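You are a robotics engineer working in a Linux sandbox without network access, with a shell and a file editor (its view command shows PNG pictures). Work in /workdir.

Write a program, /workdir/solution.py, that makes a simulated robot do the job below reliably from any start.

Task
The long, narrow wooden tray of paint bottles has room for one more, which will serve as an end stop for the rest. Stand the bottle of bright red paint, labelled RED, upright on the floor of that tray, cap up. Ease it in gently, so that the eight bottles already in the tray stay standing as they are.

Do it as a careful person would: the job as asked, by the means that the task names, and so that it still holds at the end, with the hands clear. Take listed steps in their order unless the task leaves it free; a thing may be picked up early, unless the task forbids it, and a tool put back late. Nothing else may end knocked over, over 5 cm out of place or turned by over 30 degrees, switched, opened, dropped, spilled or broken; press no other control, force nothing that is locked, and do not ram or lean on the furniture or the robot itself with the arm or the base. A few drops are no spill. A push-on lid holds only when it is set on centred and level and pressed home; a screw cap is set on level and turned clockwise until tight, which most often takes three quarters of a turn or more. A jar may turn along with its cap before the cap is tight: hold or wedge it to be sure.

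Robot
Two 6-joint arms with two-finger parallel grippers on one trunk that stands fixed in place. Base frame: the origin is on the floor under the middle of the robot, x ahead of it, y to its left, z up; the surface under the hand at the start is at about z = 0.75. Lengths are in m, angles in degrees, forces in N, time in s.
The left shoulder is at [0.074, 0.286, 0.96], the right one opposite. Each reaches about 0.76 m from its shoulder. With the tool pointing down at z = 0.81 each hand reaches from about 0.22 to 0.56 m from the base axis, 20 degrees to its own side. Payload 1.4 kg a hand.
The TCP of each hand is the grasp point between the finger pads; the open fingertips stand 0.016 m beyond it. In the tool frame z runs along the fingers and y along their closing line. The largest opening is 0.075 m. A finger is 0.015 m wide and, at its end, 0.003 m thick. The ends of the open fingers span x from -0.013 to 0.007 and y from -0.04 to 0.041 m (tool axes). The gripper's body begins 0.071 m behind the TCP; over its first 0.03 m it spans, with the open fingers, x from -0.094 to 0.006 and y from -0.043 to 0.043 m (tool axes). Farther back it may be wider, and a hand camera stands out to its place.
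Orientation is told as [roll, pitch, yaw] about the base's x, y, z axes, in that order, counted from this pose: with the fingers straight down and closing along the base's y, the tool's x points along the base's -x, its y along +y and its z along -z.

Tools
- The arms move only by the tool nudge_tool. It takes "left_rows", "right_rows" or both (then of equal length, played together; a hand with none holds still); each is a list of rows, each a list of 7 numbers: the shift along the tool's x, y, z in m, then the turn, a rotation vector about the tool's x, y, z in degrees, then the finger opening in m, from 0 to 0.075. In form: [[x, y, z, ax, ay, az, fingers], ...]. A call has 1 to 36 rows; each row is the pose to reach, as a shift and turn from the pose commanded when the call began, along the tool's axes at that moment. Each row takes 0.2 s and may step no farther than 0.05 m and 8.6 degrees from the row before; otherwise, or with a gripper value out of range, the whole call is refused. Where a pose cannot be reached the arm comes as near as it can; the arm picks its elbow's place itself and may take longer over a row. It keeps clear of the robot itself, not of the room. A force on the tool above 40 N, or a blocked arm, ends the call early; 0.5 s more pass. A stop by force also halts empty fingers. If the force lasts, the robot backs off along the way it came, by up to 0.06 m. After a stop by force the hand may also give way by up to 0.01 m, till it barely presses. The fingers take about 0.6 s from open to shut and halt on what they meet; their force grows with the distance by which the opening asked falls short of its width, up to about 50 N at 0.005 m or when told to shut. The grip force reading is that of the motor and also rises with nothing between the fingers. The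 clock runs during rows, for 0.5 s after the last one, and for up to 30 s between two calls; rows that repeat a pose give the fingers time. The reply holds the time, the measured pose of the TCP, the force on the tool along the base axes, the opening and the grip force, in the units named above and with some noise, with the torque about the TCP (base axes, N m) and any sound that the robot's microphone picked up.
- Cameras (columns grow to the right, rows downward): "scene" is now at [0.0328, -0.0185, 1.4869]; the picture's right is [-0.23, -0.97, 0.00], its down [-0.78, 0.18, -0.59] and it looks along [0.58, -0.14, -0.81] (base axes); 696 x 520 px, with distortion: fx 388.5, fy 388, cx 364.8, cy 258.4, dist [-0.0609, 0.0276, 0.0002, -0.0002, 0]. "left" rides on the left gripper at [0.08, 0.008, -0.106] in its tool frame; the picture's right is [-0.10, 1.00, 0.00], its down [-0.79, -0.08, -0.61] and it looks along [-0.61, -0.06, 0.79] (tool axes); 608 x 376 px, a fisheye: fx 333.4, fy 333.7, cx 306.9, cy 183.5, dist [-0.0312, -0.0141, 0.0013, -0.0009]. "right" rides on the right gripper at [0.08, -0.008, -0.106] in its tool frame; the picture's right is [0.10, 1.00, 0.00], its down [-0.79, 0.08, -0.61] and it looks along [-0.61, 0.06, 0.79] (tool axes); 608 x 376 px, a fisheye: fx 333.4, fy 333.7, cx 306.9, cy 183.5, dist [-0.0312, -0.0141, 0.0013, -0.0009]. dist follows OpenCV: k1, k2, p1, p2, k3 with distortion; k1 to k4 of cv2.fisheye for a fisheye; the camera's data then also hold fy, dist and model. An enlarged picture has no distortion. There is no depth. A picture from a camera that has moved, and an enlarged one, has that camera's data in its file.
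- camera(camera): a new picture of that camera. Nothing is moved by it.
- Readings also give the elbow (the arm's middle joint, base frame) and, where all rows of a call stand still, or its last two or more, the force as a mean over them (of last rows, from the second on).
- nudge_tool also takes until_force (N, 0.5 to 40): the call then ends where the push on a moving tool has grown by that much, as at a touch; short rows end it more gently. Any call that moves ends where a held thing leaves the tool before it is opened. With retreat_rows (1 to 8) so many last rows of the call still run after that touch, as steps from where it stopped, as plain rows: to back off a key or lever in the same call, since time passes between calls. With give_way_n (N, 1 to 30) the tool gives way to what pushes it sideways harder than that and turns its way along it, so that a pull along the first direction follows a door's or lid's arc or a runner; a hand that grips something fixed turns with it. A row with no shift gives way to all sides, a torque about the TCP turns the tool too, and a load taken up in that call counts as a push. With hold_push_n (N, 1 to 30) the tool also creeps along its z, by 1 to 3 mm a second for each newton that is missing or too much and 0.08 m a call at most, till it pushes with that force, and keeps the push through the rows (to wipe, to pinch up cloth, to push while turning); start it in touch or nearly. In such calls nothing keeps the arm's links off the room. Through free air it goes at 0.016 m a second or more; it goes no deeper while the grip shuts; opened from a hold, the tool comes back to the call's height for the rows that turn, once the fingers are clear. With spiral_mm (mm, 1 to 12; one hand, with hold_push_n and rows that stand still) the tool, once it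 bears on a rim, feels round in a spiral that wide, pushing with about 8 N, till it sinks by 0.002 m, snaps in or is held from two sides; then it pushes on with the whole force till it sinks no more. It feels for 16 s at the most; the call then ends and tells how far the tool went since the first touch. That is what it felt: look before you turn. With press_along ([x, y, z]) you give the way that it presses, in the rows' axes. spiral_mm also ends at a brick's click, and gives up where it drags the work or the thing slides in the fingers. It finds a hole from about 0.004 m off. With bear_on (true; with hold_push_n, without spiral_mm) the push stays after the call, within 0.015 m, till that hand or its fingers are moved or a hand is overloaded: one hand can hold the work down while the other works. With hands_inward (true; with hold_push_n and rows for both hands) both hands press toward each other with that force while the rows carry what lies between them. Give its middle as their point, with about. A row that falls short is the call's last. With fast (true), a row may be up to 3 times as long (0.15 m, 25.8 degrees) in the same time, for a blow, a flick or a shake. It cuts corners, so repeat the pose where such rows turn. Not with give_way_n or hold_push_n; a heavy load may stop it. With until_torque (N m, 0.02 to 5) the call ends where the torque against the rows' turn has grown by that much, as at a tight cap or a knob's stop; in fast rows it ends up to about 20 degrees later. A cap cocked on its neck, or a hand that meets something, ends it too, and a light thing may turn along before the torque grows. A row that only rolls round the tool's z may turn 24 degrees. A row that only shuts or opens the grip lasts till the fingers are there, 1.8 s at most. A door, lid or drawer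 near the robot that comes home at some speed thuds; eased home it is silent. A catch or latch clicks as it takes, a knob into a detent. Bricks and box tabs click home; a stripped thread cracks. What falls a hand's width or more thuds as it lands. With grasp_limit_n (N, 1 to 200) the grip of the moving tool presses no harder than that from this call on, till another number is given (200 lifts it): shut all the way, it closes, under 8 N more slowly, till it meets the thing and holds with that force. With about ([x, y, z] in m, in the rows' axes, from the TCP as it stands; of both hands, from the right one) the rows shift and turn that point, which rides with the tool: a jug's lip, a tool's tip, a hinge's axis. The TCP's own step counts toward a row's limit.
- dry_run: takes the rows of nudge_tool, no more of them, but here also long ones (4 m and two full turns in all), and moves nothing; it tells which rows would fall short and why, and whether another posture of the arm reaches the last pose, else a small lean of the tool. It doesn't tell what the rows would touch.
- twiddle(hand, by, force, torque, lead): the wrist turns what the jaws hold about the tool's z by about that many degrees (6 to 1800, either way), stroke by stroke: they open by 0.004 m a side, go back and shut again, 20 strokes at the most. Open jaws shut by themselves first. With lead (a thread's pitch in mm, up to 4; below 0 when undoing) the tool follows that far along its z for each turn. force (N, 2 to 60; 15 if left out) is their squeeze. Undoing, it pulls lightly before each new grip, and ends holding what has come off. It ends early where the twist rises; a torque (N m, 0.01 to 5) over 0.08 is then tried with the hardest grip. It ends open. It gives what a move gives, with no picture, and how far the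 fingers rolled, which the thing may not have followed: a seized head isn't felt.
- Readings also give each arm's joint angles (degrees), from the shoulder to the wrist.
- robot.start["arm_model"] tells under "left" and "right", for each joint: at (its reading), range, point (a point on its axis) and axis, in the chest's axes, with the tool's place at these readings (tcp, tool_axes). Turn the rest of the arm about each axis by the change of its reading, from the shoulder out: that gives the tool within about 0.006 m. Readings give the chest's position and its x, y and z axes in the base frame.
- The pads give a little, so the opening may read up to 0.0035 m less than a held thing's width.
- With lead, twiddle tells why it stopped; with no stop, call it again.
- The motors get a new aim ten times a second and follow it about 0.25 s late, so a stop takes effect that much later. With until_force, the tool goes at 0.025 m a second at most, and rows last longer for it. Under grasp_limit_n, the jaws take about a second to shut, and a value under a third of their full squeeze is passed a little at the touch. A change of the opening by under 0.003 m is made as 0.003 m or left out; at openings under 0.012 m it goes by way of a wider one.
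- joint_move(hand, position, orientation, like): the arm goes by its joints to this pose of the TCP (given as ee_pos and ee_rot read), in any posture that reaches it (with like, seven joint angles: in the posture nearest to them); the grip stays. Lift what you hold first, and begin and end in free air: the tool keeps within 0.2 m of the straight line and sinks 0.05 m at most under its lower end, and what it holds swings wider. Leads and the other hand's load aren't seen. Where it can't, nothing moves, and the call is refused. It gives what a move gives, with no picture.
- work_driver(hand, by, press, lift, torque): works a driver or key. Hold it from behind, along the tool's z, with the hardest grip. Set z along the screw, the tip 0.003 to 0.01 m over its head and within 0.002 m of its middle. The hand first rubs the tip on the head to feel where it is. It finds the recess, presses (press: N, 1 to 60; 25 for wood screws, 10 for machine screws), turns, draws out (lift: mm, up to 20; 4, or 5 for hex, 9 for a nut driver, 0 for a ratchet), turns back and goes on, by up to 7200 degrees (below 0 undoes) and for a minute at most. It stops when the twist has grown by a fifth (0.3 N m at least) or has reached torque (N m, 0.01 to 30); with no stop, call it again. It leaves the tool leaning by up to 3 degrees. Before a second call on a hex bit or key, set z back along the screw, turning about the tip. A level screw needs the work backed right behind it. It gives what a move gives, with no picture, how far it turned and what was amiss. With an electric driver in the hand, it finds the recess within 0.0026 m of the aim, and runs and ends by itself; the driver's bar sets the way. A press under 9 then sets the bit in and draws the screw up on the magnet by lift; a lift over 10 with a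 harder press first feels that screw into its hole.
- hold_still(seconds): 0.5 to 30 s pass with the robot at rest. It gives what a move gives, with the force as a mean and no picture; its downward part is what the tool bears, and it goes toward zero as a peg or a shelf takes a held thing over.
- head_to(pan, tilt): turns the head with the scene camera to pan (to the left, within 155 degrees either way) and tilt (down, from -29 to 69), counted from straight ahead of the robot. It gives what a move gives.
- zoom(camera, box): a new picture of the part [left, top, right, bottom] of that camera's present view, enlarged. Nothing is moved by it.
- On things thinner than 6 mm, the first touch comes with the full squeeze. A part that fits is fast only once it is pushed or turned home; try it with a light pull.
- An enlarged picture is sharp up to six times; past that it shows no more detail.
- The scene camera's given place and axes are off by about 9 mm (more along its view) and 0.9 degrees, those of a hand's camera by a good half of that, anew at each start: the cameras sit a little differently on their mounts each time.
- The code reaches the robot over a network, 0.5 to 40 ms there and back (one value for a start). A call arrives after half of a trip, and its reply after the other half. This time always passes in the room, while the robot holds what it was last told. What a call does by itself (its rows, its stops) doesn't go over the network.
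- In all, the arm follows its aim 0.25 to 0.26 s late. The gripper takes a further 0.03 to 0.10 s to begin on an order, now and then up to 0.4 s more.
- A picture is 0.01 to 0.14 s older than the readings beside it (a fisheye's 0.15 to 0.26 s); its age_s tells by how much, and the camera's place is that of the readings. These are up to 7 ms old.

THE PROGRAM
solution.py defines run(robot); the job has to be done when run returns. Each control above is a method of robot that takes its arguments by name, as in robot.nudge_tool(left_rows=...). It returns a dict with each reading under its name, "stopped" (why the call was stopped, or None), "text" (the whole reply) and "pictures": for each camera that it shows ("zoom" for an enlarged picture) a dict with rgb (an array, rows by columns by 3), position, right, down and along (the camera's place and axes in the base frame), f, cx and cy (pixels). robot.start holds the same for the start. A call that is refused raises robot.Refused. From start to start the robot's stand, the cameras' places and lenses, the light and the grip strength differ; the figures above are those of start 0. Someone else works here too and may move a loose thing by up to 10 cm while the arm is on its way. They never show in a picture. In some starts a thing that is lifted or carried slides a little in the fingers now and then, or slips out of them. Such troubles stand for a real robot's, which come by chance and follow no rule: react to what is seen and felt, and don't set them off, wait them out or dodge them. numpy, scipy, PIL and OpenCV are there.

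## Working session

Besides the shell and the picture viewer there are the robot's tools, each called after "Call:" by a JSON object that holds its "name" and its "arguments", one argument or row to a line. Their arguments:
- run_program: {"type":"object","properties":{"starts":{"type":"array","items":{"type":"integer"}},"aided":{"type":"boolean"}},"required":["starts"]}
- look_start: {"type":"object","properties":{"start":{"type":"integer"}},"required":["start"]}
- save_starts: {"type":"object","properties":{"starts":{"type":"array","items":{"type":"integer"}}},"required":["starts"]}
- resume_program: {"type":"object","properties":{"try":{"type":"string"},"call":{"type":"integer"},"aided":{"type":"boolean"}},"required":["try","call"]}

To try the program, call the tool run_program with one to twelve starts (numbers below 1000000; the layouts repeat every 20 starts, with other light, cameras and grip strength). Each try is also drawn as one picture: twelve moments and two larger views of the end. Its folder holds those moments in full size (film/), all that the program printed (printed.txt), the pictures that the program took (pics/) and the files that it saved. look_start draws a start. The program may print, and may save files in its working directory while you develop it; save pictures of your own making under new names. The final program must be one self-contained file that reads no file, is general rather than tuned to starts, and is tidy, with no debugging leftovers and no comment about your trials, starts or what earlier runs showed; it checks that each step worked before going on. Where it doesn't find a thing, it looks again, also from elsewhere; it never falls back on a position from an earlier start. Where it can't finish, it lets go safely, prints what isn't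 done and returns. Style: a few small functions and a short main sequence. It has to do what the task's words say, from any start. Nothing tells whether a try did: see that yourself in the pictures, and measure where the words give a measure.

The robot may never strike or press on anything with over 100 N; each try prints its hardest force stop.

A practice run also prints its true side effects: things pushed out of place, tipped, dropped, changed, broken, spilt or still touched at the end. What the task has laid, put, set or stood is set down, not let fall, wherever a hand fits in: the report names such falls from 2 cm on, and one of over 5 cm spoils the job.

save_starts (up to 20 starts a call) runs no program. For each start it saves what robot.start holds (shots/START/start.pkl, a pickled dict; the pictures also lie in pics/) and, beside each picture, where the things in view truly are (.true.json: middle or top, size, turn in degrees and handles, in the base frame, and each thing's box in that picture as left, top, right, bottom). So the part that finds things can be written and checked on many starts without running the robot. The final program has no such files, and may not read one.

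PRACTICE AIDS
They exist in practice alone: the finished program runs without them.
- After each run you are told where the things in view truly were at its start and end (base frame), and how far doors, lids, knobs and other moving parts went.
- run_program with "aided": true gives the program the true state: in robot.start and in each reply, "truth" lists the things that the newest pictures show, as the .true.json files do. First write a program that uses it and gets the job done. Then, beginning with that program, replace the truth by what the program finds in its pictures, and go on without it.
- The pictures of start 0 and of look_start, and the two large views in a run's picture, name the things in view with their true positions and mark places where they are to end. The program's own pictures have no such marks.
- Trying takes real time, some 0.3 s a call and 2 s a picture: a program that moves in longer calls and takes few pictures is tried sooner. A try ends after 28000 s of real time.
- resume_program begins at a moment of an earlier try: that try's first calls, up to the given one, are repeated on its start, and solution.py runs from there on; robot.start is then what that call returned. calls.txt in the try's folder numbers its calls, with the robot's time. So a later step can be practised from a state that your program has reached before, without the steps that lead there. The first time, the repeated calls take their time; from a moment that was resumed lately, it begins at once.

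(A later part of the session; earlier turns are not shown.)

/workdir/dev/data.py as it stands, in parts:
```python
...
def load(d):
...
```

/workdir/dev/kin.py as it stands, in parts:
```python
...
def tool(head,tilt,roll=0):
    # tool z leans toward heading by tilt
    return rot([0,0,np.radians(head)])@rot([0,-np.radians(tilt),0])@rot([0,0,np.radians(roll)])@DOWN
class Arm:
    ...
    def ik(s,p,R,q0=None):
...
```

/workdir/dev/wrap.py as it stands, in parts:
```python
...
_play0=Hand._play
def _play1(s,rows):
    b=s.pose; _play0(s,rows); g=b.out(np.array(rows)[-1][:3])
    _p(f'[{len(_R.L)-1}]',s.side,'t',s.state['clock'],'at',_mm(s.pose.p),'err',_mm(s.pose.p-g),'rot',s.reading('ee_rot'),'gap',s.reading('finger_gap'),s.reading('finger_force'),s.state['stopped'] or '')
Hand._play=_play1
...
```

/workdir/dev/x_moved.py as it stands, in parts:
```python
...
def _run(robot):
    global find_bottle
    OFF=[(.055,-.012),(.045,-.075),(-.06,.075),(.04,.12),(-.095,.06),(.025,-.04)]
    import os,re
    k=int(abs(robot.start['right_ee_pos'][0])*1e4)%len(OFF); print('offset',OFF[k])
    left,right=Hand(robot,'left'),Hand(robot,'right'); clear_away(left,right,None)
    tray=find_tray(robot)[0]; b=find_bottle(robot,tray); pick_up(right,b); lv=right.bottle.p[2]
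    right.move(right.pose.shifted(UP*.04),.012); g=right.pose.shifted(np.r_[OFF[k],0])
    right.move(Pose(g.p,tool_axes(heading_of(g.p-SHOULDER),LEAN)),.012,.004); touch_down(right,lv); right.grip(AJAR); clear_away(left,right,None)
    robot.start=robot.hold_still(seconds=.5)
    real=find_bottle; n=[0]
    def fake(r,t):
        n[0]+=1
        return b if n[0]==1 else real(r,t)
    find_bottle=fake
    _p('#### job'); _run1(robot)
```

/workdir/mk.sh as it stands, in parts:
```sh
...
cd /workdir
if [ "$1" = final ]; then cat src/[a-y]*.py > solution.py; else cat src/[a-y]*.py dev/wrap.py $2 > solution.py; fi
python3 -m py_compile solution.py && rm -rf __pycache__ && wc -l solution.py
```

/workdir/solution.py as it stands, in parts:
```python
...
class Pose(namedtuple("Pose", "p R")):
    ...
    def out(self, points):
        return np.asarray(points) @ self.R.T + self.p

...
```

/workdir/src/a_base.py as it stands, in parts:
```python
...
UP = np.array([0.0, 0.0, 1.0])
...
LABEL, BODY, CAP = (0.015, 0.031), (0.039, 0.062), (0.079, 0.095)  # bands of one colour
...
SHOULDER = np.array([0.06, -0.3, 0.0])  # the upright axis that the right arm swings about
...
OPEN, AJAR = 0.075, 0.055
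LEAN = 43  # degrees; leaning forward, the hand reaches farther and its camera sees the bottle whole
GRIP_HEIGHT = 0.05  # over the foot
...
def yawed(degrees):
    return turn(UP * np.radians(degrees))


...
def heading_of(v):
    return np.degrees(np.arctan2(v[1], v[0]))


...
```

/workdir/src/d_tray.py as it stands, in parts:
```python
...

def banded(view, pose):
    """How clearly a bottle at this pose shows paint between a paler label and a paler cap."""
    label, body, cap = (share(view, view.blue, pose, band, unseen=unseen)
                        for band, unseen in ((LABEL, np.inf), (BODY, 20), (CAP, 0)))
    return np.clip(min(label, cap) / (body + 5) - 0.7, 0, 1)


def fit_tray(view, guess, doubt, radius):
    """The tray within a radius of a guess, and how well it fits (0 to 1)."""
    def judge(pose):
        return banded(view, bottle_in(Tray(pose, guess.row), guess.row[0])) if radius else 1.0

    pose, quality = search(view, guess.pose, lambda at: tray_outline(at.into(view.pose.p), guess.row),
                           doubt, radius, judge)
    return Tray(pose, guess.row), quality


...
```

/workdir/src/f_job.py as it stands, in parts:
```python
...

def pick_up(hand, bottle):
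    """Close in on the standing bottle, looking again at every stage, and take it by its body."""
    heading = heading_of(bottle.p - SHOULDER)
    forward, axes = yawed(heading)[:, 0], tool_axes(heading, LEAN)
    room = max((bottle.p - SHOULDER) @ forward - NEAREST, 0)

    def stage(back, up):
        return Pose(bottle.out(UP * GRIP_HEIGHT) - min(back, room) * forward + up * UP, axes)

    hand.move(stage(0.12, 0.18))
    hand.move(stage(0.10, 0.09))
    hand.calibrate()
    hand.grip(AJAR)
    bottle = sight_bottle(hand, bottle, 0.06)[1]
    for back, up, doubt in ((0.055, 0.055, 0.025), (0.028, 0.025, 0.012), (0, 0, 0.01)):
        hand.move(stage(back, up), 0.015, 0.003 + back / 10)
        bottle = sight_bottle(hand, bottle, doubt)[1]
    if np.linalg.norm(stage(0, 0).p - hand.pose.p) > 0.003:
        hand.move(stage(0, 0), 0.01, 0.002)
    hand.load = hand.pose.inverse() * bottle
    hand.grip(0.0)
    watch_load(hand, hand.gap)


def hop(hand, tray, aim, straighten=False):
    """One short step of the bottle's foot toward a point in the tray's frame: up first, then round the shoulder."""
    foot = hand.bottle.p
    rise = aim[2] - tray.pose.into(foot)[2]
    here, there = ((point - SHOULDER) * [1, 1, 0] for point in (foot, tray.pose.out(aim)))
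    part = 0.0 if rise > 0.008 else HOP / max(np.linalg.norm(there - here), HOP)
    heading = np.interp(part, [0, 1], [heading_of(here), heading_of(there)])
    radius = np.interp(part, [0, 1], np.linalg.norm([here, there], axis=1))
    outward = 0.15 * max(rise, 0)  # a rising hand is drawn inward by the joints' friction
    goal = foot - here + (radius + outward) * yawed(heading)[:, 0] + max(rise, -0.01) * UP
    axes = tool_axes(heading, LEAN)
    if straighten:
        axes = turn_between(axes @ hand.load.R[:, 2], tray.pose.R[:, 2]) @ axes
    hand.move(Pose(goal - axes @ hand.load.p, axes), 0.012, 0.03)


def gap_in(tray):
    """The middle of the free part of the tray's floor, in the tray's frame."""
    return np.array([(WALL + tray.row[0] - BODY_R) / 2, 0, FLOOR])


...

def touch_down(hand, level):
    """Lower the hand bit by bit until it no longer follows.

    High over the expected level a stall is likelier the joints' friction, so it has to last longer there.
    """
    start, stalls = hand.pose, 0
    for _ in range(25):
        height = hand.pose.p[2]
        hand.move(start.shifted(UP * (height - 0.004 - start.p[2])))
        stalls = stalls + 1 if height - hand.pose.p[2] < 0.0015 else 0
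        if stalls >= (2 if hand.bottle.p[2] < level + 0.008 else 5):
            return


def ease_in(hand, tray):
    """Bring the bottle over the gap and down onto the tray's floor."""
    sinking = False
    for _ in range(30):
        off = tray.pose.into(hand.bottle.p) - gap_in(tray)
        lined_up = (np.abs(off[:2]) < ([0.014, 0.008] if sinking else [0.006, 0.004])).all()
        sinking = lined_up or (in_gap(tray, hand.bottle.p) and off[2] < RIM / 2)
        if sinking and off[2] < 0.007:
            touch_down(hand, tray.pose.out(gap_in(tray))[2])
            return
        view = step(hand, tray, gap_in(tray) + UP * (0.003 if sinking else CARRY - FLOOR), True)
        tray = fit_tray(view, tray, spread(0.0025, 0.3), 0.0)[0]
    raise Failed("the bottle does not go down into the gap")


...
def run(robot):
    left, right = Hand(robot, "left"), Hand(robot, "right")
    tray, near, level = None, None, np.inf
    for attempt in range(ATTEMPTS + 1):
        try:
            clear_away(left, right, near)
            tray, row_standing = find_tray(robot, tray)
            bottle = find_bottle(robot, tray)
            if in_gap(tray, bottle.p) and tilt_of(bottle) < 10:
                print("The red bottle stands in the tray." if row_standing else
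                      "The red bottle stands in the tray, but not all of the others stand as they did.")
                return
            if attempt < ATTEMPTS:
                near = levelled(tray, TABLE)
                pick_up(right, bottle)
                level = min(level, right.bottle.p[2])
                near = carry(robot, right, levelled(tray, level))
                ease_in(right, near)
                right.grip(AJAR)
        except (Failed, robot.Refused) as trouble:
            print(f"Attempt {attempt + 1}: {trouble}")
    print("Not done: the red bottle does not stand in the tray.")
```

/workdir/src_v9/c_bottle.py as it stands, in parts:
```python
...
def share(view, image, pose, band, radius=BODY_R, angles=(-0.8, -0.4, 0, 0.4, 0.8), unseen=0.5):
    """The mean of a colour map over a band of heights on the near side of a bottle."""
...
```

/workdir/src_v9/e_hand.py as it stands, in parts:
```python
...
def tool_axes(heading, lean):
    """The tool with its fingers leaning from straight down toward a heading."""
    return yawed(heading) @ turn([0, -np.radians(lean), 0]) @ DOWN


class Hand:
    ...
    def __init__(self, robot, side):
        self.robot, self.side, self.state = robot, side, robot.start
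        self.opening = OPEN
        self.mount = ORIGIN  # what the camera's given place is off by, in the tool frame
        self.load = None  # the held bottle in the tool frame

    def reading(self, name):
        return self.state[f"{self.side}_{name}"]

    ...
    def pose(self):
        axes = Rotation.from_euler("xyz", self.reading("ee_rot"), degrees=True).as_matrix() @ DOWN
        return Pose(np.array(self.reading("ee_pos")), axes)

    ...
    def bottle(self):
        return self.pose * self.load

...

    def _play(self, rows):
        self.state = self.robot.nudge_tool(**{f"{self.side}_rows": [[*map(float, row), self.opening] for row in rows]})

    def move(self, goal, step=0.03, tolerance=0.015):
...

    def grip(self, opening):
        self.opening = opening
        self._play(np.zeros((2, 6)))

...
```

View /workdir/pics/m102.png

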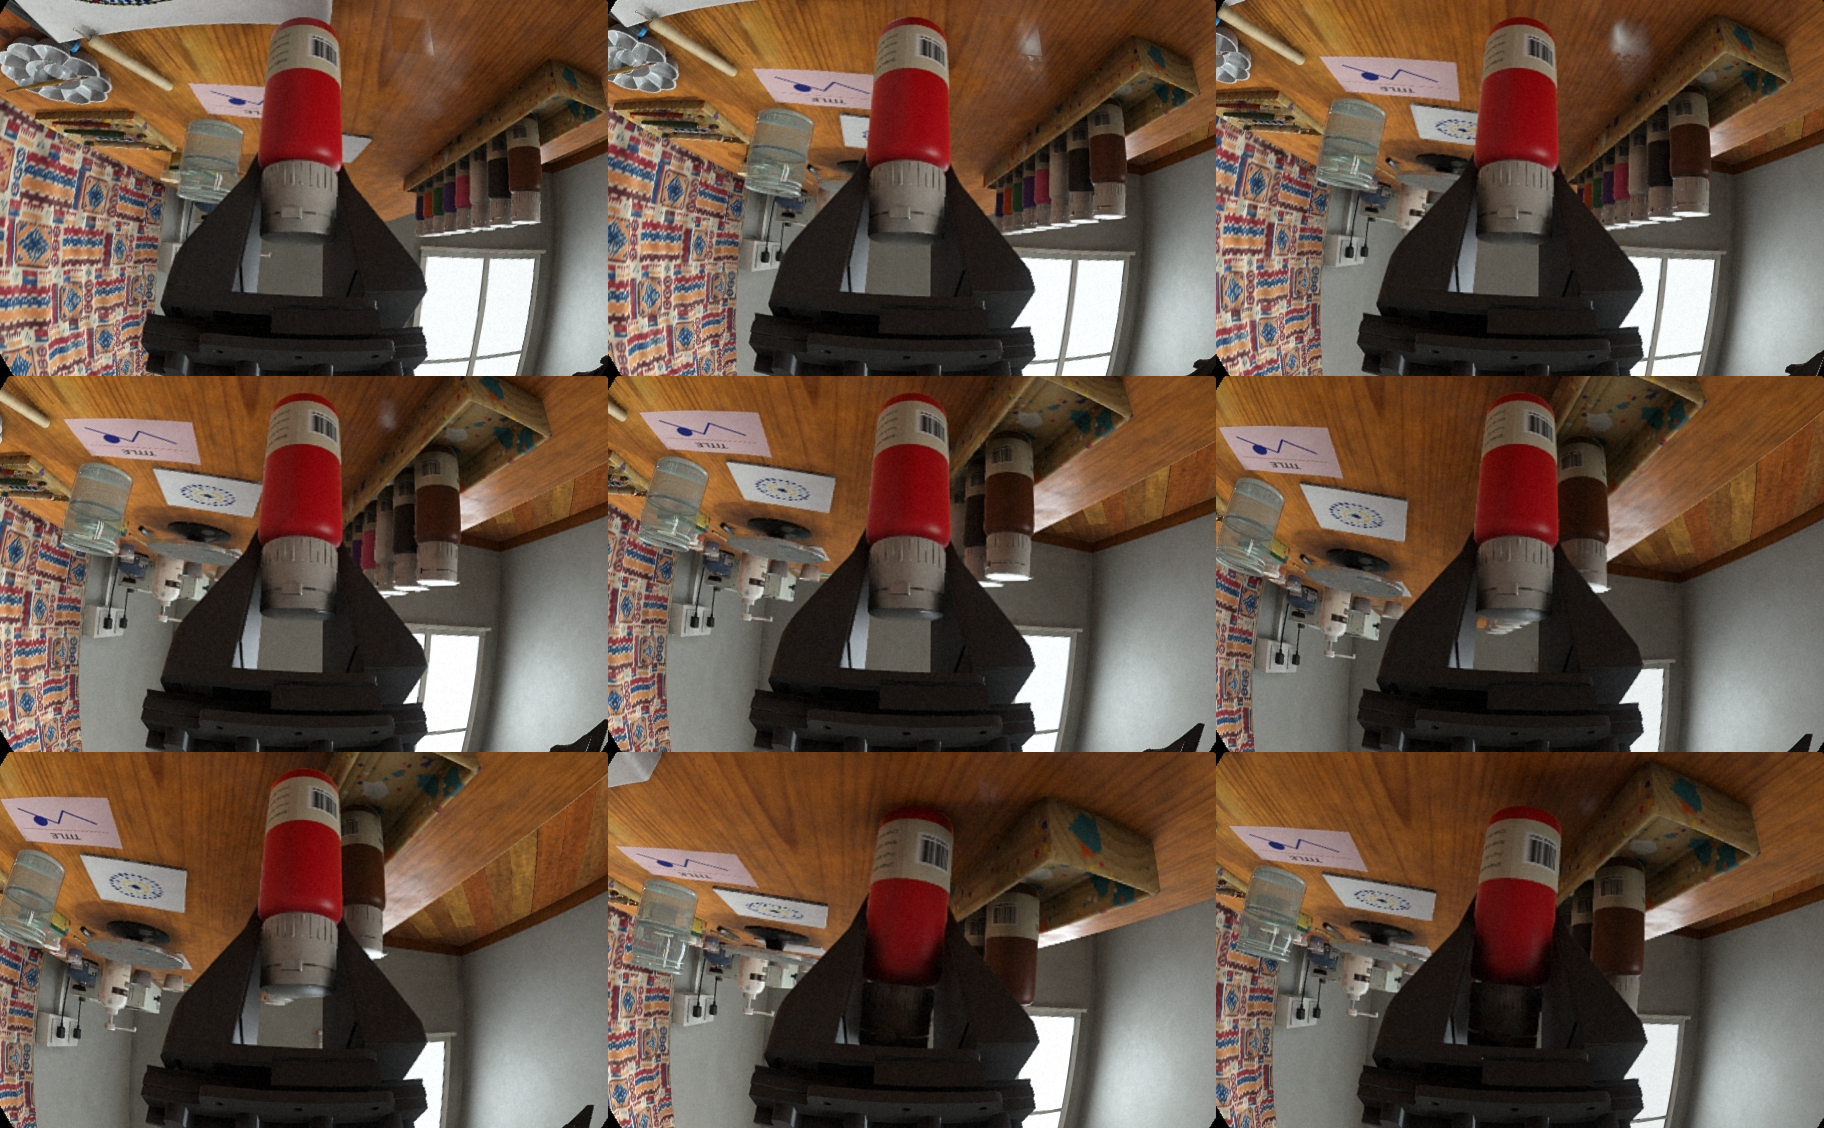

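```bash
cd /workdir; cat dev/kin.py dev/reach3.py; cat runs/016_start102/pics/072_right.json; cat dev/data.py | head -40
```

```text
import numpy as np
from scipy.spatial.transform import Rotation as Rot
from scipy.optimize import least_squares
DOWN=np.diag([-1.,1,-1])
def rot(v): return Rot.from_rotvec(v).as_matrix()
def rpy(r): return Rot.from_euler('xyz',r,degrees=True).as_matrix()@DOWN
def tool(head,tilt,roll=0):
    # tool z leans toward heading by tilt
    return rot([0,0,np.radians(head)])@rot([0,-np.radians(tilt),0])@rot([0,0,np.radians(roll)])@DOWN
class Arm:
    def __init__(s,start,hand):
        m=start['arm_model'][hand]; k=[0,1,3,4,5,6]
        C=np.array(start['chest axes']).T; c=np.array(start['chest position'])
        s.at=np.array(m['at'])[k]; s.rng=np.array(m['range'])[k]
        s.pt=np.array(m['point'])[k]@C.T+c; s.ax=np.array(m['axis'])[k]@C.T
        s.ax/=np.linalg.norm(s.ax,axis=1)[:,None]
        s.tcp=C@np.array(m['tcp'])+c; s.R=Rot.from_matrix(C@np.array(m['tool_axes']).T).as_matrix()
    def fk(s,q,full=False):
        R=np.eye(3); t=np.zeros(3); P=[];A=[]
        for p,a,d in zip(s.pt,s.ax,np.radians(q-s.at)):
            P.append(R@p+t);A.append(R@a)
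            r=rot(a*d); t=t+R@(p-r@p); R=R@r
        if full: return R@s.tcp+t,R@s.R,np.array(P),np.array(A)
        return R@s.tcp+t,R@s.R
    def ik(s,p,R,q0=None):
        q=np.array(s.at if q0 is None else q0,float)
        for i in range(60):
            pp,RR,P,A=s.fk(q,True)
            e=np.r_[p-pp,0.2*Rot.from_matrix(R@RR.T).as_rotvec()]
            if np.linalg.norm(e)<1e-4: break
            J=np.vstack([np.cross(A,pp-P).T,0.2*A.T])
            dq=np.degrees(np.linalg.solve(J.T@J+1e-5*np.eye(6),J.T@e))
            dq*=min(1,20/np.abs(dq).max())
            q=np.clip(q+dq,s.rng[:,0],s.rng[:,1])
        return q,np.linalg.norm(e)
import pickle,sys
sys.path.insert(0,'dev')
from kin import *
A=Arm(pickle.load(open('shots/3/start.pkl','rb')),'right')
print(A.ik(np.array([0.3251, -0.2918, 0.8138]),tool(2,41.9)))
for lean in (43,38):
  o=[]
  for z in (.785,.8,.815,.83,.845,.86,.875,.89,.92,.98):
    q=None;last=None
    for r in np.arange(.36,.1,-.005):
        q,e=A.ik(np.array([.06+r,-.3,z]),tool(0,lean),q)
        if e>1e-3 or q[2]>163.8: break
        last=r
    o.append(f'{z}:{last:.3f}')
  print(lean,*o)
{"position": [0.3776, 0.084, 0.9045], "right": [-0.8316, 0.555, -0.0198], "down": [0.1438, 0.2498, 0.9576], "along": [0.5364, 0.7935, -0.2876], "f": 333.4, "cx": 306.9, "cy": 183.5, "fy": 333.7, "dist": [-0.0312, -0.0141, 0.0013, -0.0009], "model": "fisheye", "age_s": 0.246}import pickle,glob,numpy as np
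def load(d):
    L=pickle.load(open(d+'/log.pkl','rb')); T={}; out=[]; last=L[0][2]
    for n,k,o in L:
        if 'right_ee_pos' in o: last=o
        for t in o.get('truth',[]): T[t['name']]=t
        if n!='start':
            for c,p in o.get('pictures',{}).items():
                out.append(dict(cam=k.get('camera'),kind=c,pic=p,T=dict(T),o=last))
    return out
```

```bash
cd /workdir; sed -n '/== carry/,$p' runs/017_start102/dbg.txt | cut -c1-200 | tail -62
```

```text
   [47] fit_tray 0.55 [388.  193.1 764.4] moved [ 4.7 14.1 15.1] yaw 41.7 tilt 3.0
   hop from [ -12.9 -194.4   34.6]
      truth red [0.504, 0.061, 0.83] 1
[48] right t 39.1 at [502.9  70.2 841.7] err [-0.8  0.3  0. ] rot [0.0, -43.0, 40.2] gap 0.0288 55.4 
   [49] sight_bottle [0.53, 0.53] [501.1  71.5 792.3] axis [ 1.5 -2.1] tcp in bottle [ 0.6  0.3 49.5] load axis -2.6 42.8
   [49] fit_tray 0.53 [384.7 194.8 762.8] moved [-3.2  1.6 -1.4] yaw 41.6 tilt 3.3
   hop from [   5.9 -167.7   38.4]
      truth red [0.495, 0.094, 0.829] 1
[50] right t 41.6 at [493.8 104.2 841.7] err [0.5 0.9 0.4] rot [-0.1, -43.4, 43.2] gap 0.0288 55.0 
   [51] sight_bottle [0.5, 0.52] [490.7 103.6 794.4] axis [-1.1 -3.6] tcp in bottle [ 4.   3.6 47.1] load axis -2.0 40.1
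   [51] fit_tray 0.54 [384.5 194.4 761.4] moved [ 0.  -0.7 -1.1] yaw 41.2 tilt 3.2
   hop from [  21.  -136.5   39.3]
      truth red [0.486, 0.126, 0.828] 2
[52] right t 44.0 at [483.4 136.  840.9] err [ 1.2 -1.2  0.5] rot [0.0, -42.7, 46.1] gap 0.0288 54.8 
   [53] sight_bottle [0.52, 0.52] [481.2 137.1 791.5] axis [ 2.  -1.6] tcp in bottle [ 0.5  0.2 49.5] load axis -2.5 42.9
   [53] fit_tray 0.54 [380.8 194.  760.4] moved [-4.1  0.  -1.1] yaw 41.8 tilt 3.3
   hop from [  37.7 -107.7   35.8]
      truth red [0.468, 0.154, 0.828] 1
[54] right t 46.8 at [464.5 164.1 841.6] err [-1.2  0.2 -1.5] rot [-0.2, -43.0, 49.4] gap 0.0288 55.3 
   [55] sight_bottle [0.51, 0.53] [461.1 162.7 794.6] axis [-0.5 -3.3] tcp in bottle [ 3.8  4.1 46.8] load axis -1.9 40.2
   [55] fit_tray 0.59 [377.7 190.1 759.4] moved [-3.6 -3.3 -1.3] yaw 42.7 tilt 2.9
== ease_in
   hop from [ 43.3 -75.   38.1]
      truth red [0.447, 0.18, 0.828] 3
[56] right t 49.4 at [443.5 191.  842.4] err [ 0.8 -0.1  1.1] rot [0.3, -41.8, 52.0] gap 0.0288 55.6 
   [57] sight_bottle [0.48, 0.54] [439.6 189.3 795.5] axis [ 0.6 -2.9] tcp in bottle [ 3.4  4.1 46.8] load axis -2.0 39.9
   [57] fit_tray 0.63 [375.5 189.5 759.6] moved [-2.2 -0.6  0.2] yaw 42.7 tilt 2.9
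   hop from [ 47.5 -42.   37.2]
      truth red [0.422, 0.204, 0.827] 3
[58] right t 51.0 at [418.  215.  842.4] err [ 0.4  0.4 -0.8] rot [0.7, -41.4, 54.9] gap 0.0288 55.5 
   [59] sight_bottle [0.49, 0.49] [414.8 215.4 793.1] axis [ 3.5 -0.5] tcp in bottle [ 0.2 -0.  49.4] load axis -2.6 43.0
   [59] fit_tray 0.37 [372.9 188.5 760.6] moved [-2.5 -1.2  1. ] yaw 42.5 tilt 2.9
   hop from [49.7 -7.  32. ]
      truth red [0.409, 0.199, 0.813] 3
[60] right t 52.3 at [405.5 210.5 830.4] err [ -1.5  -3.8 -18.1] rot [0.3, -42.3, 56.0] gap 0.0284 54.5 
   [61] sight_bottle [0.47, 0.44] [402.7 211.  781.4] axis [ 2.7 -0.9] tcp in bottle [ 0.5  0.2 49.1] load axis -2.5 43.1
   [61] fit_tray 0.42 [376.6 185.7 764.7] moved [ 3.8 -2.8  4.2] yaw 42.5 tilt 3.0
   hop from [36.7  1.9 15.9]
      truth red [0.412, 0.203, 0.81] 2
[62] right t 53.4 at [408.4 214.5 826.8] err [-1.5  2.3  5.3] rot [0.1, -45.2, 56.1] gap 0.0284 55.0 
   [63] sight_bottle [0.55, 0.55] [408.4 215.7 777. ] axis [-0.7 -2.2] tcp in bottle [ 0.5  0.7 49.8] load axis -0.6 43.0
   [63] fit_tray 0.36 [378.1 184.6 766. ] moved [ 1.4 -1.   1.3] yaw 42.6 tilt 3.1
== touch_down
      truth red [0.413, 0.204, 0.808] 3
[64] right t 54.5 at [409.3 215.2 825.3] err [0.9 0.7 2.5] rot [0.0, -45.8, 56.0] gap 0.0284 54.9 
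      truth red [0.412, 0.203, 0.806] 3
[65] right t 55.3 at [408.3 214.4 822.9] err [-0.1 -0.1  1.6] rot [0.0, -45.5, 56.2] gap 0.0284 55.4 
[66] right t 56.0 at [408.4 214.4 823. ] err [ 0.  -0.1  4.1] rot [0.1, -45.5, 56.0] gap 0.0284 54.7 
      truth red [0.413, 0.204, 0.807] 3
[67] right t 56.7 at [409.1 214.9 824.2] err [0.7 0.4 5.2] rot [0.0, -45.5, 56.1] gap 0.0284 55.0 
      truth red [0.415, 0.203, 0.797] 0
[68] right t 57.8 at [409.3 216.  825.1] err [0.2 1.1 0.9] rot [0.0, -45.7, 56.1] gap 0.0554 0.1 
== clear_away
[69] right t 59.5 at [409.8 215.  888.9] err [  0.5  -1.  -16.2] rot [0.0, -44.9, 56.2] gap 0.0554 0.1 
[70] left t 60.3 at [ 241.3  481.3 1021.3] err [1.3 1.3 1.3] rot [-0.1, -0.4, 40.0] gap 0.075 0.1 
[71] right t 61.6 at [ 411.5  215.9 1000.3] err [ 1.7  0.9 20.3] rot [0.1, -47.3, 56.2] gap 0.075 0.1 
[72] right t 66.9 at [ 238.3 -475.5 1027.8] err [-1.7  4.5  7.8] rot [-0.9, -0.2, -40.0] gap 0.075 0.0 
== find_tray
   [75] fit_tray 0.67 [385.9 177.6 752. ] moved [ 0.7  0.6 -1.1] yaw 45.0 tilt 0.6
   [75] row_stands True
== find_bottle
   [78] find_bottle [0.72] [417.8 208.3 756. ] axis [-1.5 -0.5] in tray [44.3 -0.8  3.7]
```

```bash
cd /workdir; grep -ln "hold_push\|until_force" dev/*.py src_v*/*.py runs/*/solution.py | head; cat > dev/rel.py <<'E'
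import sys,glob,pickle,numpy as np
for d in sorted(sum((glob.glob(f'/workdir/runs/{a}_start*') for a in sys.argv[1:]),[]),key=lambda p:int(p.split('start')[-1])):
    L=pickle.load(open(d+'/log.pkl','rb')); red=None; op=.075; out=[]
    for c,k,o in L:
        before=red
        for t in o.get('truth',[]) or []:
            if t['name']=='red paint bottle': red=t
        if 'right_rows' in k:
            new=k['right_rows'][-1][6]
            if op==0 and new>0: out.append(f"{before['centre'][2]*1000:.0f}/{before['tilt']}->{red['centre'][2]*1000:.0f} Fz {prev['right_contact_force'][2]} dz {1000*(o['right_ee_pos'][2]-prev['right_ee_pos'][2]):.0f}")
            op=new
        if 'right_contact_force' in o: prev=o
    s=int(d.split('start')[-1]); print(d.split('/')[-1],'stand',s%20%3,out)
E
python3 dev/rel.py 008 009 017; cat > dev/reach4.py <<'E'
import pickle,sys
sys.path.insert(0,'dev')
from kin import *
A=Arm(pickle.load(open('shots/3/start.pkl','rb')),'right')
print(A.rng)
for lean in (35,39,43,47,51,55,60):
  o=[]
  for z in (.8,.82,.84,.86,.88,.9,.95,1.0):
    q=None;last=None;q6=None
    for r in np.arange(.45,.9,.005):
        q,e=A.ik(np.array([.06+r*.574,-.3+r*.819,z]),tool(55,lean),q)
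        if e>1e-3: break
        last=r;ql=q
        if abs(r-.62)<1e-3:q6=q
    o.append(f'{z}:{last:.3f}')
  print(lean,*o,ql.round(),q6 if q6 is None else q6.round())
E
python3 dev/reach4.py
```

```text
008_start30 stand 1 ['797/1->797 Fz 2.5 dz 1']
008_start31 stand 2 ['797/1->797 Fz 2.0 dz -1']
008_start32 stand 0 ['797/2->797 Fz 3.1 dz -0']
008_start33 stand 1 ['797/1->797 Fz 2.0 dz -2']
008_start34 stand 2 ['797/1->797 Fz 0.1 dz -0']
008_start35 stand 0 ['797/0->797 Fz 3.3 dz 0']
009_start40 stand 0 ['797/1->797 Fz 2.3 dz 0']
009_start41 stand 1 ['797/1->797 Fz 3.1 dz -0']
009_start42 stand 2 ['797/1->797 Fz 2.7 dz -0']
009_start43 stand 0 ['797/1->797 Fz 0.7 dz -0']
009_start44 stand 1 ['797/1->797 Fz 2.0 dz -1']
009_start45 stand 2 ['797/1->797 Fz 2.5 dz -4']
009_start46 stand 0 ['797/1->797 Fz 3.8 dz -5']
009_start47 stand 1 ['793/2->793 Fz 2.7 dz -6', '797/1->797 Fz 3.5 dz -4']
009_start48 stand 2 ['797/1->797 Fz 3.5 dz -2']
009_start49 stand 0 ['797/1->797 Fz 4.4 dz -5']
009_start50 stand 1 ['797/1->797 Fz 2.9 dz -7']
009_start51 stand 2 ['797/3->797 Fz 3.6 dz -2']
017_start102 stand 2 ['807/3->797 Fz -0.5 dz 1']
[[-148.  173.]
 [ -88.  118.]
 [   2.  175.]
 [ -88.   88.]
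 [   2.  178.]
 [-118.  118.]]
35 0.8:0.635 0.82:0.630 0.84:0.625 0.86:0.620 0.88:0.615 0.9:0.610 0.95:0.590 1.0:0.565 [55. 55. 22. 68. 90. -0.] None
39 0.8:0.650 0.82:0.645 0.84:0.645 0.86:0.640 0.88:0.635 0.9:0.630 0.95:0.610 1.0:0.585 [55. 57. 21. 63. 90. -0.] None
43 0.8:0.665 0.82:0.660 0.84:0.660 0.86:0.655 0.88:0.650 0.9:0.645 0.95:0.630 1.0:0.605 [55. 59. 19. 59. 90. -0.] None
47 0.8:0.680 0.82:0.675 0.84:0.675 0.86:0.670 0.88:0.665 0.9:0.660 0.95:0.645 1.0:0.625 [55. 63. 14. 56. 90. -0.] [55. 55. 29. 49. 90. -0.]
51 0.8:0.695 0.82:0.690 0.84:0.690 0.86:0.685 0.88:0.685 0.9:0.680 0.95:0.665 1.0:0.640 [55. 58. 26. 45. 90. -0.] [55. 47. 47. 36. 90. -0.]
55 0.8:0.705 0.82:0.705 0.84:0.705 0.86:0.700 0.88:0.700 0.9:0.695 0.95:0.680 1.0:0.660 [55. 62. 22. 42. 90. -0.] [55. 42. 58. 25. 90. -0.]
60 0.8:0.720 0.82:0.720 0.84:0.720 0.86:0.715 0.88:0.715 0.9:0.710 0.95:0.700 1.0:0.680 [55. 62. 25. 33. 90. -0.] [55. 38. 68. 14. 90. -0.]
```

Call:
{"name": "resume_program", "arguments": {
  "try": "016_start102",
  "call": 88,
  "aided": true
}}

```text
start 102: the program ran to its end; ended at 169 s after 94 calls; force stops 0; side effects: none; picture: runs/018_start102/film.png
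truly, at the start (base frame, m): red paint bottle middle [0.476, -0.253, 0.793], turned 111.0 degrees; bottle tray top [0.53, 0.318, 0.754], turned -135.0 degrees; rubber stamp middle [0.226, -0.622, 0.913], turned -125.0 degrees; brown paint flip lid middle [0.451, 0.239, 0.849], turned to -0.0 degrees (shut 0.0, open 150.0); brown paint bottle cap middle [0.451, 0.239, 0.836], turned -135.0 degrees; short dotting tool middle [0.496, -0.455, 0.754], turned -17.0 degrees; rose window painting middle [0.379, -0.353, 0.758], turned -138.0 degrees; black paint flip lid middle [0.48, 0.268, 0.849], turned to -0.0 degrees (shut 0.0, open 150.0); brown paint bottle middle [0.451, 0.239, 0.797], turned -135.0 degrees; black paint bottle cap middle [0.48, 0.268, 0.836], turned -135.0 degrees; black paint bottle middle [0.48, 0.268, 0.797], turned -135.0 degrees; white paint flip lid middle [0.509, 0.297, 0.849], turned to -0.0 degrees (shut 0.0, open 150.0); ink pad middle [0.216, -0.753, 0.886], turned -135.0 degrees; white paint bottle cap middle [0.509, 0.297, 0.836], turned -135.0 degrees; yellow paint flip lid middle [0.55, -0.326, 0.845], turned to -0.0 degrees (shut 0.0, open 150.0); yellow paint bottle cap middle [0.55, -0.326, 0.832], turned -178.0 degrees
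truly, at the end (base frame, m): red paint bottle middle [0.417, 0.203, 0.797], turned 162.0 degrees; rubber stamp middle [0.226, -0.622, 0.913], turned -125.0 degrees; mount-board title card middle [0.124, -0.689, 0.881], turned -139.0 degrees; ink pad lid middle [0.215, -0.753, 0.894], turned to -0.0 degrees (shut 0.0, open 175.0); ink pad middle [0.216, -0.753, 0.886], turned -135.0 degrees; rose window painting middle [0.379, -0.353, 0.758], turned -138.0 degrees; card drawer middle [0.179, -0.697, 0.771], slid to 0.0 (shut 0.0, open 0.24); brown paint flip lid middle [0.451, 0.239, 0.849], turned to -0.0 degrees (shut 0.0, open 150.0); black paint flip lid middle [0.48, 0.268, 0.849], turned to -0.0 degrees (shut 0.0, open 150.0); brown paint bottle cap middle [0.451, 0.239, 0.836], turned -135.0 degrees; white paint flip lid middle [0.509, 0.297, 0.849], turned to -0.0 degrees (shut 0.0, open 150.0); black paint bottle cap middle [0.48, 0.268, 0.836], turned -135.0 degrees; red paint flip lid middle [0.417, 0.203, 0.849], turned to -0.0 degrees (shut 0.0, open 150.0); white paint bottle cap middle [0.509, 0.297, 0.836], turned -135.0 degrees; red paint bottle cap middle [0.417, 0.203, 0.836], turned 162.0 degrees; pink paint flip lid middle [0.538, 0.326, 0.849], turned to -0.0 degrees (shut 0.0, open 150.0)
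truly, parts that move: brown paint flip lid turns from 0 (shut) to 150 (open) degrees: -0 at the start, -0 to -0 on the way, -0 at the end; black paint flip lid turns from 0 (shut) to 150 (open) degrees: -0 at the start, -0 to -0 on the way, -0 at the end; white paint flip lid turns from 0 (shut) to 150 (open) degrees: -0 at the start, -0 to -0 on the way, -0 at the end; yellow paint flip lid turns from 0 (shut) to 150 (open) degrees: -0 at the start, -0 to -0 on the way, -0 at the end; card drawer slides from 0 (shut) to 240 (open) mm: 0 at the start, 0 to 0 on the way, 0 at the end; red paint flip lid turns from 0 (shut) to 150 (open) degrees: -0 at the start, -0 to -0 on the way, -0 at the end; pink paint flip lid turns from 0 (shut) to 150 (open) degrees: -0 at the start, -0 to -0 on the way, -0 at the end; teal paint flip lid turns from 0 (shut) to 150 (open) degrees: -0 at the start, -0 to -0 on the way, -0 at the end
Attempt 1: the hand's camera does not find the tray
The red bottle stands in the tray.
```

```bash
cd /workdir; grep -v "left t\|== " runs/018_start102/dbg.txt | cut -c1-190 | sed -n 1,140p | grep -v "^\[.*gap 0.07"
```

```text
      truth red [0.467, 0.154, 0.793] 0
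   [5] fit_tray 0.64 [385.1 176.8 753.4] moved [ 6.4 -4.6  3.6] yaw 45.0 tilt 0.4
   [5] fit_tray 0.16 [696.7 488.2 753.5] moved [-24.5 -26.5   3. ] yaw -134.9 tilt 0.8
   [5] row_stands True
   [8] find_bottle [0.72, 0.0] [467.  156.9 757.4] axis [-1.5 -0.3] in tray [ 43.8 -71.9   4.3]
   mount [ 3.3  2.6 -6.9] [-0.5  0.   0.2]
[12] right t 91.3 at [401.3  86.5 901.9] err [-0.7  0.2 -1.4] rot [-0.1, -44.0, 48.8] gap 0.055 0.1 
   [13] sight_bottle [0.82, 0.81] [465.3 164.7 758.4] axis [ 0.1 -4.3] tcp in bottle [-64.5 -67.3 148.7] load axis -3.0 40.9
[14] right t 92.8 at [427.3 118.1 859.3] err [-1.6 -1.8 -4. ] rot [0.0, -42.8, 48.6] gap 0.055 0.1 
   [15] sight_bottle [0.78, 0.78] [464.  166.  755.6] axis [ 0.3 -4.2] tcp in bottle [-37.3 -40.3 106.7] load axis -3.0 39.9
[16] right t 94.1 at [446.9 141.3 832. ] err [ 1.3 -0.2  1.5] rot [0.0, -43.0, 48.6] gap 0.055 0.0 
   [17] sight_bottle [0.68, 0.68] [463.  166.3 755.7] axis [ 0.1 -4.3] tcp in bottle [-16.2 -19.2  77.9] load axis -2.9 39.8
[18] right t 95.4 at [463.2 162.1 806.4] err [ 0.2 -0.4  0.8] rot [0.4, -43.3, 47.9] gap 0.055 0.0 
   [19] sight_bottle [0.55, 0.55] [462.3 167.9 755.9] axis [ 0.6 -4. ] tcp in bottle [ 0.3 -2.3 50.8] load axis -2.8 40.8
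      truth red [0.468, 0.153, 0.793] 0
[20] right t 96.7 at [464.  163.2 806.3] err [ 0.8  1.1 -0.1] rot [0.5, -43.4, 47.6] gap 0.0288 55.0 
   [21] sight_bottle [0.46, 0.47] [462.5 165.8 757.1] axis [ 1.  -3.1] tcp in bottle [ 0.6  0.1 49.3] load axis -2.5 41.8
   hop from [ 47.  -62.5   0. ]
      truth red [0.467, 0.156, 0.821] 2
[22] right t 98.2 at [463.9 166.3 834.5] err [-3.9 -1.7 -9.8] rot [0.0, -41.5, 49.0] gap 0.0287 54.6 
   [23] sight_bottle [0.48, 0.53] [460.8 165.2 787.3] axis [ 0.1 -2.8] tcp in bottle [ 3.1  3.4 47.1] load axis -1.9 39.4
   [23] fit_tray 0.0 [381.  189.8 763.7] moved [-2.6 11.4  8. ] yaw 42.5 tilt 3.2
   [26] fit_tray 0.64 [385.4 177.1 752.8] moved [ 6.7 -4.2  3.1] yaw 45.0 tilt 0.5
   [26] fit_tray 0.17 [696.5 488.1 753.7] moved [-24.7 -26.6   3.1] yaw -134.9 tilt 0.8
   [26] row_stands True
   [26] fit_tray 0.28 [381.5 193.6 759.8] moved [-1.9 14.4  1.5] yaw 41.7 tilt 1.4
      truth red [0.467, 0.157, 0.821] 2
[27] right t 104.6 at [464.2 166.4 834.6] err [0.3 0.1 4.1] rot [0.0, -41.6, 49.0] gap 0.0287 54.5 
      truth red [0.468, 0.157, 0.822] 2
[28] right t 105.3 at [464.7 167.3 834.8] err [0.8 1.  4.2] rot [0.0, -41.8, 49.0] gap 0.0287 55.2 
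      truth red [0.467, 0.156, 0.816] 2
[29] right t 106.0 at [463.  165.7 828.3] err [-0.9 -0.6 -2.5] rot [-0.1, -41.3, 49.1] gap 0.0287 55.0 
      truth red [0.468, 0.158, 0.816] 1
[30] right t 106.7 at [464.9 167.9 828.6] err [1.  1.6 4.3] rot [0.0, -41.9, 49.0] gap 0.0287 54.7 
      truth red [0.468, 0.157, 0.811] 2
[31] right t 107.5 at [464.6 167.1 824.3] err [ 0.7  0.8 -0.3] rot [-0.2, -41.7, 49.1] gap 0.0287 55.4 
      truth red [0.467, 0.156, 0.808] 2
[32] right t 108.2 at [463.4 166.6 820.6] err [-0.5  0.3  0.3] rot [-0.1, -41.5, 49.1] gap 0.0287 55.0 
      truth red [0.466, 0.156, 0.803] 2
[33] right t 108.9 at [463.  165.9 815.9] err [-0.9 -0.4 -0.7] rot [-0.1, -41.3, 49.1] gap 0.0287 55.4 
      truth red [0.465, 0.154, 0.794] 3
[34] right t 109.6 at [462.3 164.1 807.2] err [-1.6 -2.2 -4.7] rot [-0.1, -40.7, 49.0] gap 0.0287 55.1 
      truth red [0.469, 0.159, 0.793] 1
[35] right t 110.3 at [466.9 168.3 806.3] err [3.  2.  3.1] rot [0.2, -42.6, 49.0] gap 0.0287 55.2 
[36] right t 111.1 at [464.8 169.5 806.6] err [0.9 3.2 4.3] rot [0.0, -42.4, 49.2] gap 0.0287 55.0 
      truth red [0.469, 0.158, 0.793] 0
[37] right t 112.2 at [465.  167.7 805.3] err [ 0.2 -1.8 -1.3] rot [0.1, -41.9, 49.0] gap 0.0547 0.0 
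[38] right t 114.0 at [462.8 164.6 865.1] err [ -2.2  -3.1 -20.2] rot [0.1, -40.1, 49.1] gap 0.0547 0.0 
   [44] fit_tray 0.65 [385.5 177.2 752.6] moved [ 0.4  0.4 -0.7] yaw 45.0 tilt 0.5
   [44] row_stands True
   [47] find_bottle [0.73, 0.0] [469.4 161.5 756.6] axis [-1.6 -0.3] in tray [ 48.2 -70.3   4.3]
   mount [ 3.8  2.7 -8.3] [-0.7  0.   0.3]
[51] right t 131.2 at [403.1  93.1 899.8] err [-0.2 -0.3 -0.9] rot [-0.2, -43.8, 48.9] gap 0.0547 0.0 
   [52] sight_bottle [0.81, 0.81] [464.8 168.8 759.3] axis [ 0.3 -4.4] tcp in bottle [-62.6 -64.6 145.6] load axis -3.3 40.7
[53] right t 132.7 at [427.3 122.2 860.5] err [-1.3 -1.6 -3.6] rot [-0.2, -42.7, 48.9] gap 0.0547 0.1 
   [54] sight_bottle [0.78, 0.78] [466.  171.3 755.6] axis [ 0.3 -4.4] tcp in bottle [-39.3 -41.  108.1] load axis -3.3 39.6
[55] right t 133.9 at [449.8 145.6 831.5] err [ 2.1 -1.   1. ] rot [0.0, -43.1, 48.4] gap 0.0547 0.1 
   [56] sight_bottle [0.7, 0.7] [466.6 170.9 756.6] axis [-0.1 -4.5] tcp in bottle [-16.7 -19.4  76.7] load axis -2.9 39.7
[57] right t 135.2 at [465.9 168.3 807.4] err [-0.6  1.3  1. ] rot [0.0, -43.4, 48.5] gap 0.0547 0.1 
   [58] sight_bottle [0.59, 0.59] [462.8 171.1 756.7] axis [ 0.9 -3.9] tcp in bottle [ 2.4  0.7 50.8] load axis -3.2 41.0
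      truth red [0.469, 0.157, 0.793] 0
[59] right t 136.5 at [466.  168.5 807.6] err [0.1 0.2 0.2] rot [0.0, -43.3, 48.5] gap 0.0286 55.0 
   [60] sight_bottle [0.55, 0.56] [463.  169.4 758.3] axis [ 0.9 -3.7] tcp in bottle [ 2.3  2.2 49.3] load axis -3.1 41.2
   hop from [ 49.2 -60.3   1.2]
      truth red [0.469, 0.158, 0.817] 2
[61] right t 138.0 at [467.1 168.2 832. ] err [ -2.7  -4.7 -12.4] rot [0.0, -41.5, 48.8] gap 0.0286 55.3 
   [62] sight_bottle [0.58, 0.58] [463.1 167.4 782.6] axis [ 2.3 -1.8] tcp in bottle [ 2.   2.4 49.5] load axis -2.9 41.6
   [62] fit_tray 0.58 [379.8 187.4 762.3] moved [-4.1  8.5  6.3] yaw 42.3 tilt 3.3
   hop from [ 48.6 -69.8  22.9]
      truth red [0.469, 0.159, 0.821] 2
[63] right t 141.1 at [466.6 169.8 837.7] err [-1.1  0.8 -9.5] rot [0.1, -41.8, 49.4] gap 0.0286 55.0 
   [64] sight_bottle [0.57, 0.57] [462.5 169.1 788. ] axis [ 2.2 -1.9] tcp in bottle [ 2.3  2.3 49.8] load axis -2.8 41.7
   [64] fit_tray 0.61 [379.6 187.6 763.4] moved [-0.3  0.3  1.3] yaw 42.5 tilt 3.3
   hop from [ 49.3 -68.3  26.9]
      truth red [0.469, 0.16, 0.837] 0
[65] right t 143.5 at [466.5 170.1 852.5] err [-0.5 -0.2  3.6] rot [0.1, -43.1, 49.2] gap 0.0286 55.1 
   [66] sight_bottle [0.57, 0.57] [463.1 170.7 802.8] axis [ 1.2 -3.1] tcp in bottle [ 2.4  2.2 49.7] load axis -2.9 41.5
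   [66] fit_tray 0.6 [378.8 188.7 765.4] moved [-0.8  1.1  2.1] yaw 42.5 tilt 3.5
   hop from [ 51.  -68.2  39.8]
      truth red [0.445, 0.181, 0.835] 1
[67] right t 146.2 at [441.4 191.4 851.9] err [ 1.  -2.2  1.2] rot [-0.2, -43.5, 52.7] gap 0.0286 54.6 
   [68] sight_bottle [0.54, 0.54] [438.2 191.8 802.2] axis [ 1.2 -2.9] tcp in bottle [ 2.3  2.  49.7] load axis -2.9 41.9
   [68] fit_tray 0.57 [375.2 188.  760.8] moved [-3.7 -0.6 -4.8] yaw 42.6 tilt 3.3
   hop from [ 49.9 -37.7  42.2]
      truth red [0.419, 0.204, 0.833] 1
[69] right t 147.7 at [414.4 214.6 850.9] err [1.1 2.  3.2] rot [-0.3, -44.6, 56.0] gap 0.0286 54.9 
   [70] sight_bottle [0.56, 0.56] [412.6 215.5 801.2] axis [ 0.5 -3.6] tcp in bottle [ 1.6  2.  49.6] load axis -2.6 41.9
   [70] fit_tray 0.43 [374.5 186.2 760. ] moved [-0.7 -1.9 -0.8] yaw 42.5 tilt 3.2
   hop from [48.8 -2.1 40.3]
      truth red [0.415, 0.207, 0.831] 1
[71] right t 148.8 at [410.2 217.3 848.3] err [1.7 2.8 7.4] rot [-0.3, -44.6, 56.4] gap 0.0286 54.9 
   [72] sight_bottle [0.55, 0.55] [408.  217.9 798.7] axis [ 0.7 -3.4] tcp in bottle [ 1.6  2.3 49.6] load axis -2.7 42.1
   [72] fit_tray 0.48 [374.6 185.7 759.8] moved [-0.  -0.4 -0.3] yaw 42.7 tilt 3.3
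   hop from [47.3  3.1 37.8]
      truth red [0.412, 0.203, 0.821] 1
[73] right t 149.9 at [408.1 213.9 837.8] err [-0.9 -0.2 -0.5] rot [-0.1, -44.1, 56.3] gap 0.0286 54.5 
   [74] sight_bottle [0.58, 0.58] [405.7 214.5 788.3] axis [ 0.8 -3.5] tcp in bottle [ 1.7  2.4 49.4] load axis -2.7 41.7
   [74] fit_tray 0.47 [375.2 184.1 760.3] moved [ 0.6 -1.6  0.4] yaw 42.6 tilt 3.4
   hop from [43.6  3.3 27.1]
      truth red [0.412, 0.204, 0.817] 1
[75] right t 151.0 at [408.4 214.5 833.8] err [-1.5  2.   6. ] rot [0.1, -44.0, 55.9] gap 0.0286 54.9 
   [76] sight_bottle [0.57, 0.57] [405.9 215.2 784.1] axis [ 0.9 -3.7] tcp in bottle [ 1.7  2.5 49.7] load axis -2.7 41.5
   [76] fit_tray 0.46 [374.9 183.3 759.2] moved [-0.2 -0.8 -1.2] yaw 42.6 tilt 3.5
   hop from [44.8  4.  24. ]
      truth red [0.411, 0.203, 0.805] 0
[77] right t 152.2 at [408.8 211.8 821.2] err [-1.1  0.1 -2.6] rot [0.6, -43.1, 55.5] gap 0.0286 55.3 
   [78] sight_bottle [0.52, 0.53] [405.7 211.8 771.2] axis [ 1.9 -2.7] tcp in bottle [ 1.4  2.4 50. ] load axis -2.6 41.9
   [78] fit_tray 0.45 [375.7 180.7 757.1] moved [ 0.9 -2.7 -2.2] yaw 42.4 tilt 3.7
   hop from [43.4  3.5 13.2]
      truth red [0.415, 0.201, 0.803] 0
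[79] right t 153.3 at [412.9 210.4 819.2] err [2.2 1.5 4.2] rot [0.6, -43.6, 55.0] gap 0.0286 55.3 
   [80] sight_bottle [0.54, 0.54] [409.9 211.  769.4] axis [ 1.6 -3.3] tcp in bottle [ 1.6  2.3 49.9] load axis -2.8 41.8
   [80] fit_tray 0.45 [377.1 180.6 758.9] moved [ 1.5 -0.2  1.7] yaw 42.2 tilt 3.7
      truth red [0.415, 0.2, 0.797] 0
[81] right t 154.4 at [413.1 209.7 813.6] err [ 0.2 -0.7 -1.6] rot [0.7, -43.6, 54.9] gap 0.0286 55.1 
      truth red [0.416, 0.202, 0.797] 1
[82] right t 155.2 at [413.6 211.1 813.2] err [0.7 0.7 3.6] rot [0.7, -44.0, 54.9] gap 0.0286 55.0 
      truth red [0.417, 0.202, 0.797] 1
[83] right t 155.9 at [414.1 212.  813. ] err [1.2 1.6 3.8] rot [0.7, -44.3, 55.0] gap 0.0286 55.1 
      truth red [0.417, 0.203, 0.797] 0
[84] right t 157.0 at [414.2 211.8 812. ] err [ 0.1 -0.2 -1. ] rot [0.7, -44.4, 54.9] gap 0.0546 0.0 
[85] right t 158.7 at [412.5 207.4 866.9] err [ -1.7  -4.4 -25.1] rot [0.7, -41.9, 55.0] gap 0.0546 0.0 
   [91] fit_tray 0.66 [385.9 177.7 751.9] moved [ 0.4  0.5 -0.7] yaw 45.0 tilt 0.6
   [91] row_stands True
   [94] find_bottle [0.71] [420.2 207.7 755.9] axis [-1.5 -0.5] in tray [45.5 -3.   3.7]
```

```bash
cd /workdir; rm -rf src_v9; cp -r src src_v9; python3 - <<'E'
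p='src/d_tray.py'; s=open(p).read()
old=s[s.index("def banded"):s.index("def fit_tray")]
new='''def banded(view, pose):
    """How clearly a bottle at this pose shows paint beside a paler label and cap, of which one may be hidden."""
    pale = min(share(view, view.blue, pose, band, unseen=np.inf) for band in (LABEL, CAP))
    return np.clip(pale / (share(view, view.blue, pose, BODY, unseen=20) + 5) - 0.7, 0, 1) if pale < np.inf else 0.0


'''
s=s.replace(old,new); open(p,'w').write(s)

p='src/a_base.py'; s=open(p).read()
s=s.replace("LEAN = 43  # degrees; leaning forward, the hand reaches farther and its camera sees the bottle whole",
"# Leaning forward, the hand reaches farther and its camera sees the bottle whole: degrees by distance from that axis.\nREACHES, LEANS = (0.55, 0.61), (43, 48)")
open(p,'w').write(s)

p='src/e_hand.py'; s=open(p).read()
s=s.replace("""        self.load = None  # the held bottle in the tool frame
""","""        self.load = None  # the held bottle in the tool frame
        self.lean = None  # the fingers' lean at which they took it
""")
s=s.replace("""    def _play(self, rows):
        self.state = self.robot.nudge_tool(**{f"{self.side}_rows": [[*map(float, row), self.opening] for row in rows]})
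""","""    def _play(self, rows, **options):
        rows = [[*map(float, row), self.opening] for row in rows]
        self.state = self.robot.nudge_tool(**{f"{self.side}_rows": rows}, **options)
""")
s=s.replace("""    def grip(self, opening):""","""    def press_down(self, force):
        \"\"\"Creep straight down until the hand bears on something with this force.\"\"\"
        self._play(np.zeros((3, 6)), hold_push_n=force, press_along=(-UP @ self.pose.R).tolist())

    def grip(self, opening):""")
open(p,'w').write(s)

p='src/f_job.py'; s=open(p).read()
s=s.replace('''def pick_up(hand, bottle):
    """Close in on the standing bottle, looking again at every stage, and take it by its body."""
    heading = heading_of(bottle.p - SHOULDER)
    forward, axes = yawed(heading)[:, 0], tool_axes(heading, LEAN)
''','''def pick_up(hand, bottle, tray):
    """Close in on the standing bottle, looking again at every stage, and take it by its body."""
    hand.lean = np.interp(np.linalg.norm((tray.pose.out(gap_in(tray)) - SHOULDER)[:2]), REACHES, LEANS)
    heading = heading_of(bottle.p - SHOULDER)
    forward, axes = yawed(heading)[:, 0], tool_axes(heading, hand.lean)
''')
s=s.replace("    axes = tool_axes(heading, LEAN)\n","    axes = tool_axes(heading, hand.lean)\n")
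s=s.replace("pick_up(right, bottle)","pick_up(right, bottle, tray)")
old=s[s.index("def touch_down"):s.index("def ease_in")]
new='''def touch_down(hand, level):
    """Lower the bottle until it bears lightly on what is under it and sinks no more."""
    for _ in range(4):
        height = hand.pose.p[2]
        hand.press_down(3)
        if height - hand.pose.p[2] < 0.0015:
            return


'''
s=s.replace(old,new)
open(p,'w').write(s)

p='dev/wrap.py'; s=open(p).read()
s=s.replace("def _play1(s,rows):\n    b=s.pose; _play0(s,rows);","def _play1(s,rows,**k):\n    b=s.pose; _play0(s,rows,**k);")
s=s.replace("s.state['stopped'] or '')","s.state['stopped'] or '',*([s.reading('contact_force'),s.state['text'].split('clock')[0][:300]] if k else []))")
open(p,'w').write(s)
for p in ('dev/x_moved.py','dev/x_cap.py'):
    s=open(p).read(); s=s.replace("pick_up(right,b)","pick_up(right,b,tray)").replace("LEAN)","right.lean)"); open(p,'w').write(s)
E
cat dev/x_cap.py; ./mk.sh dev
```

```text
GRIP_HEIGHT=.077; BODY_GRIP=.088
856 solution.py
```

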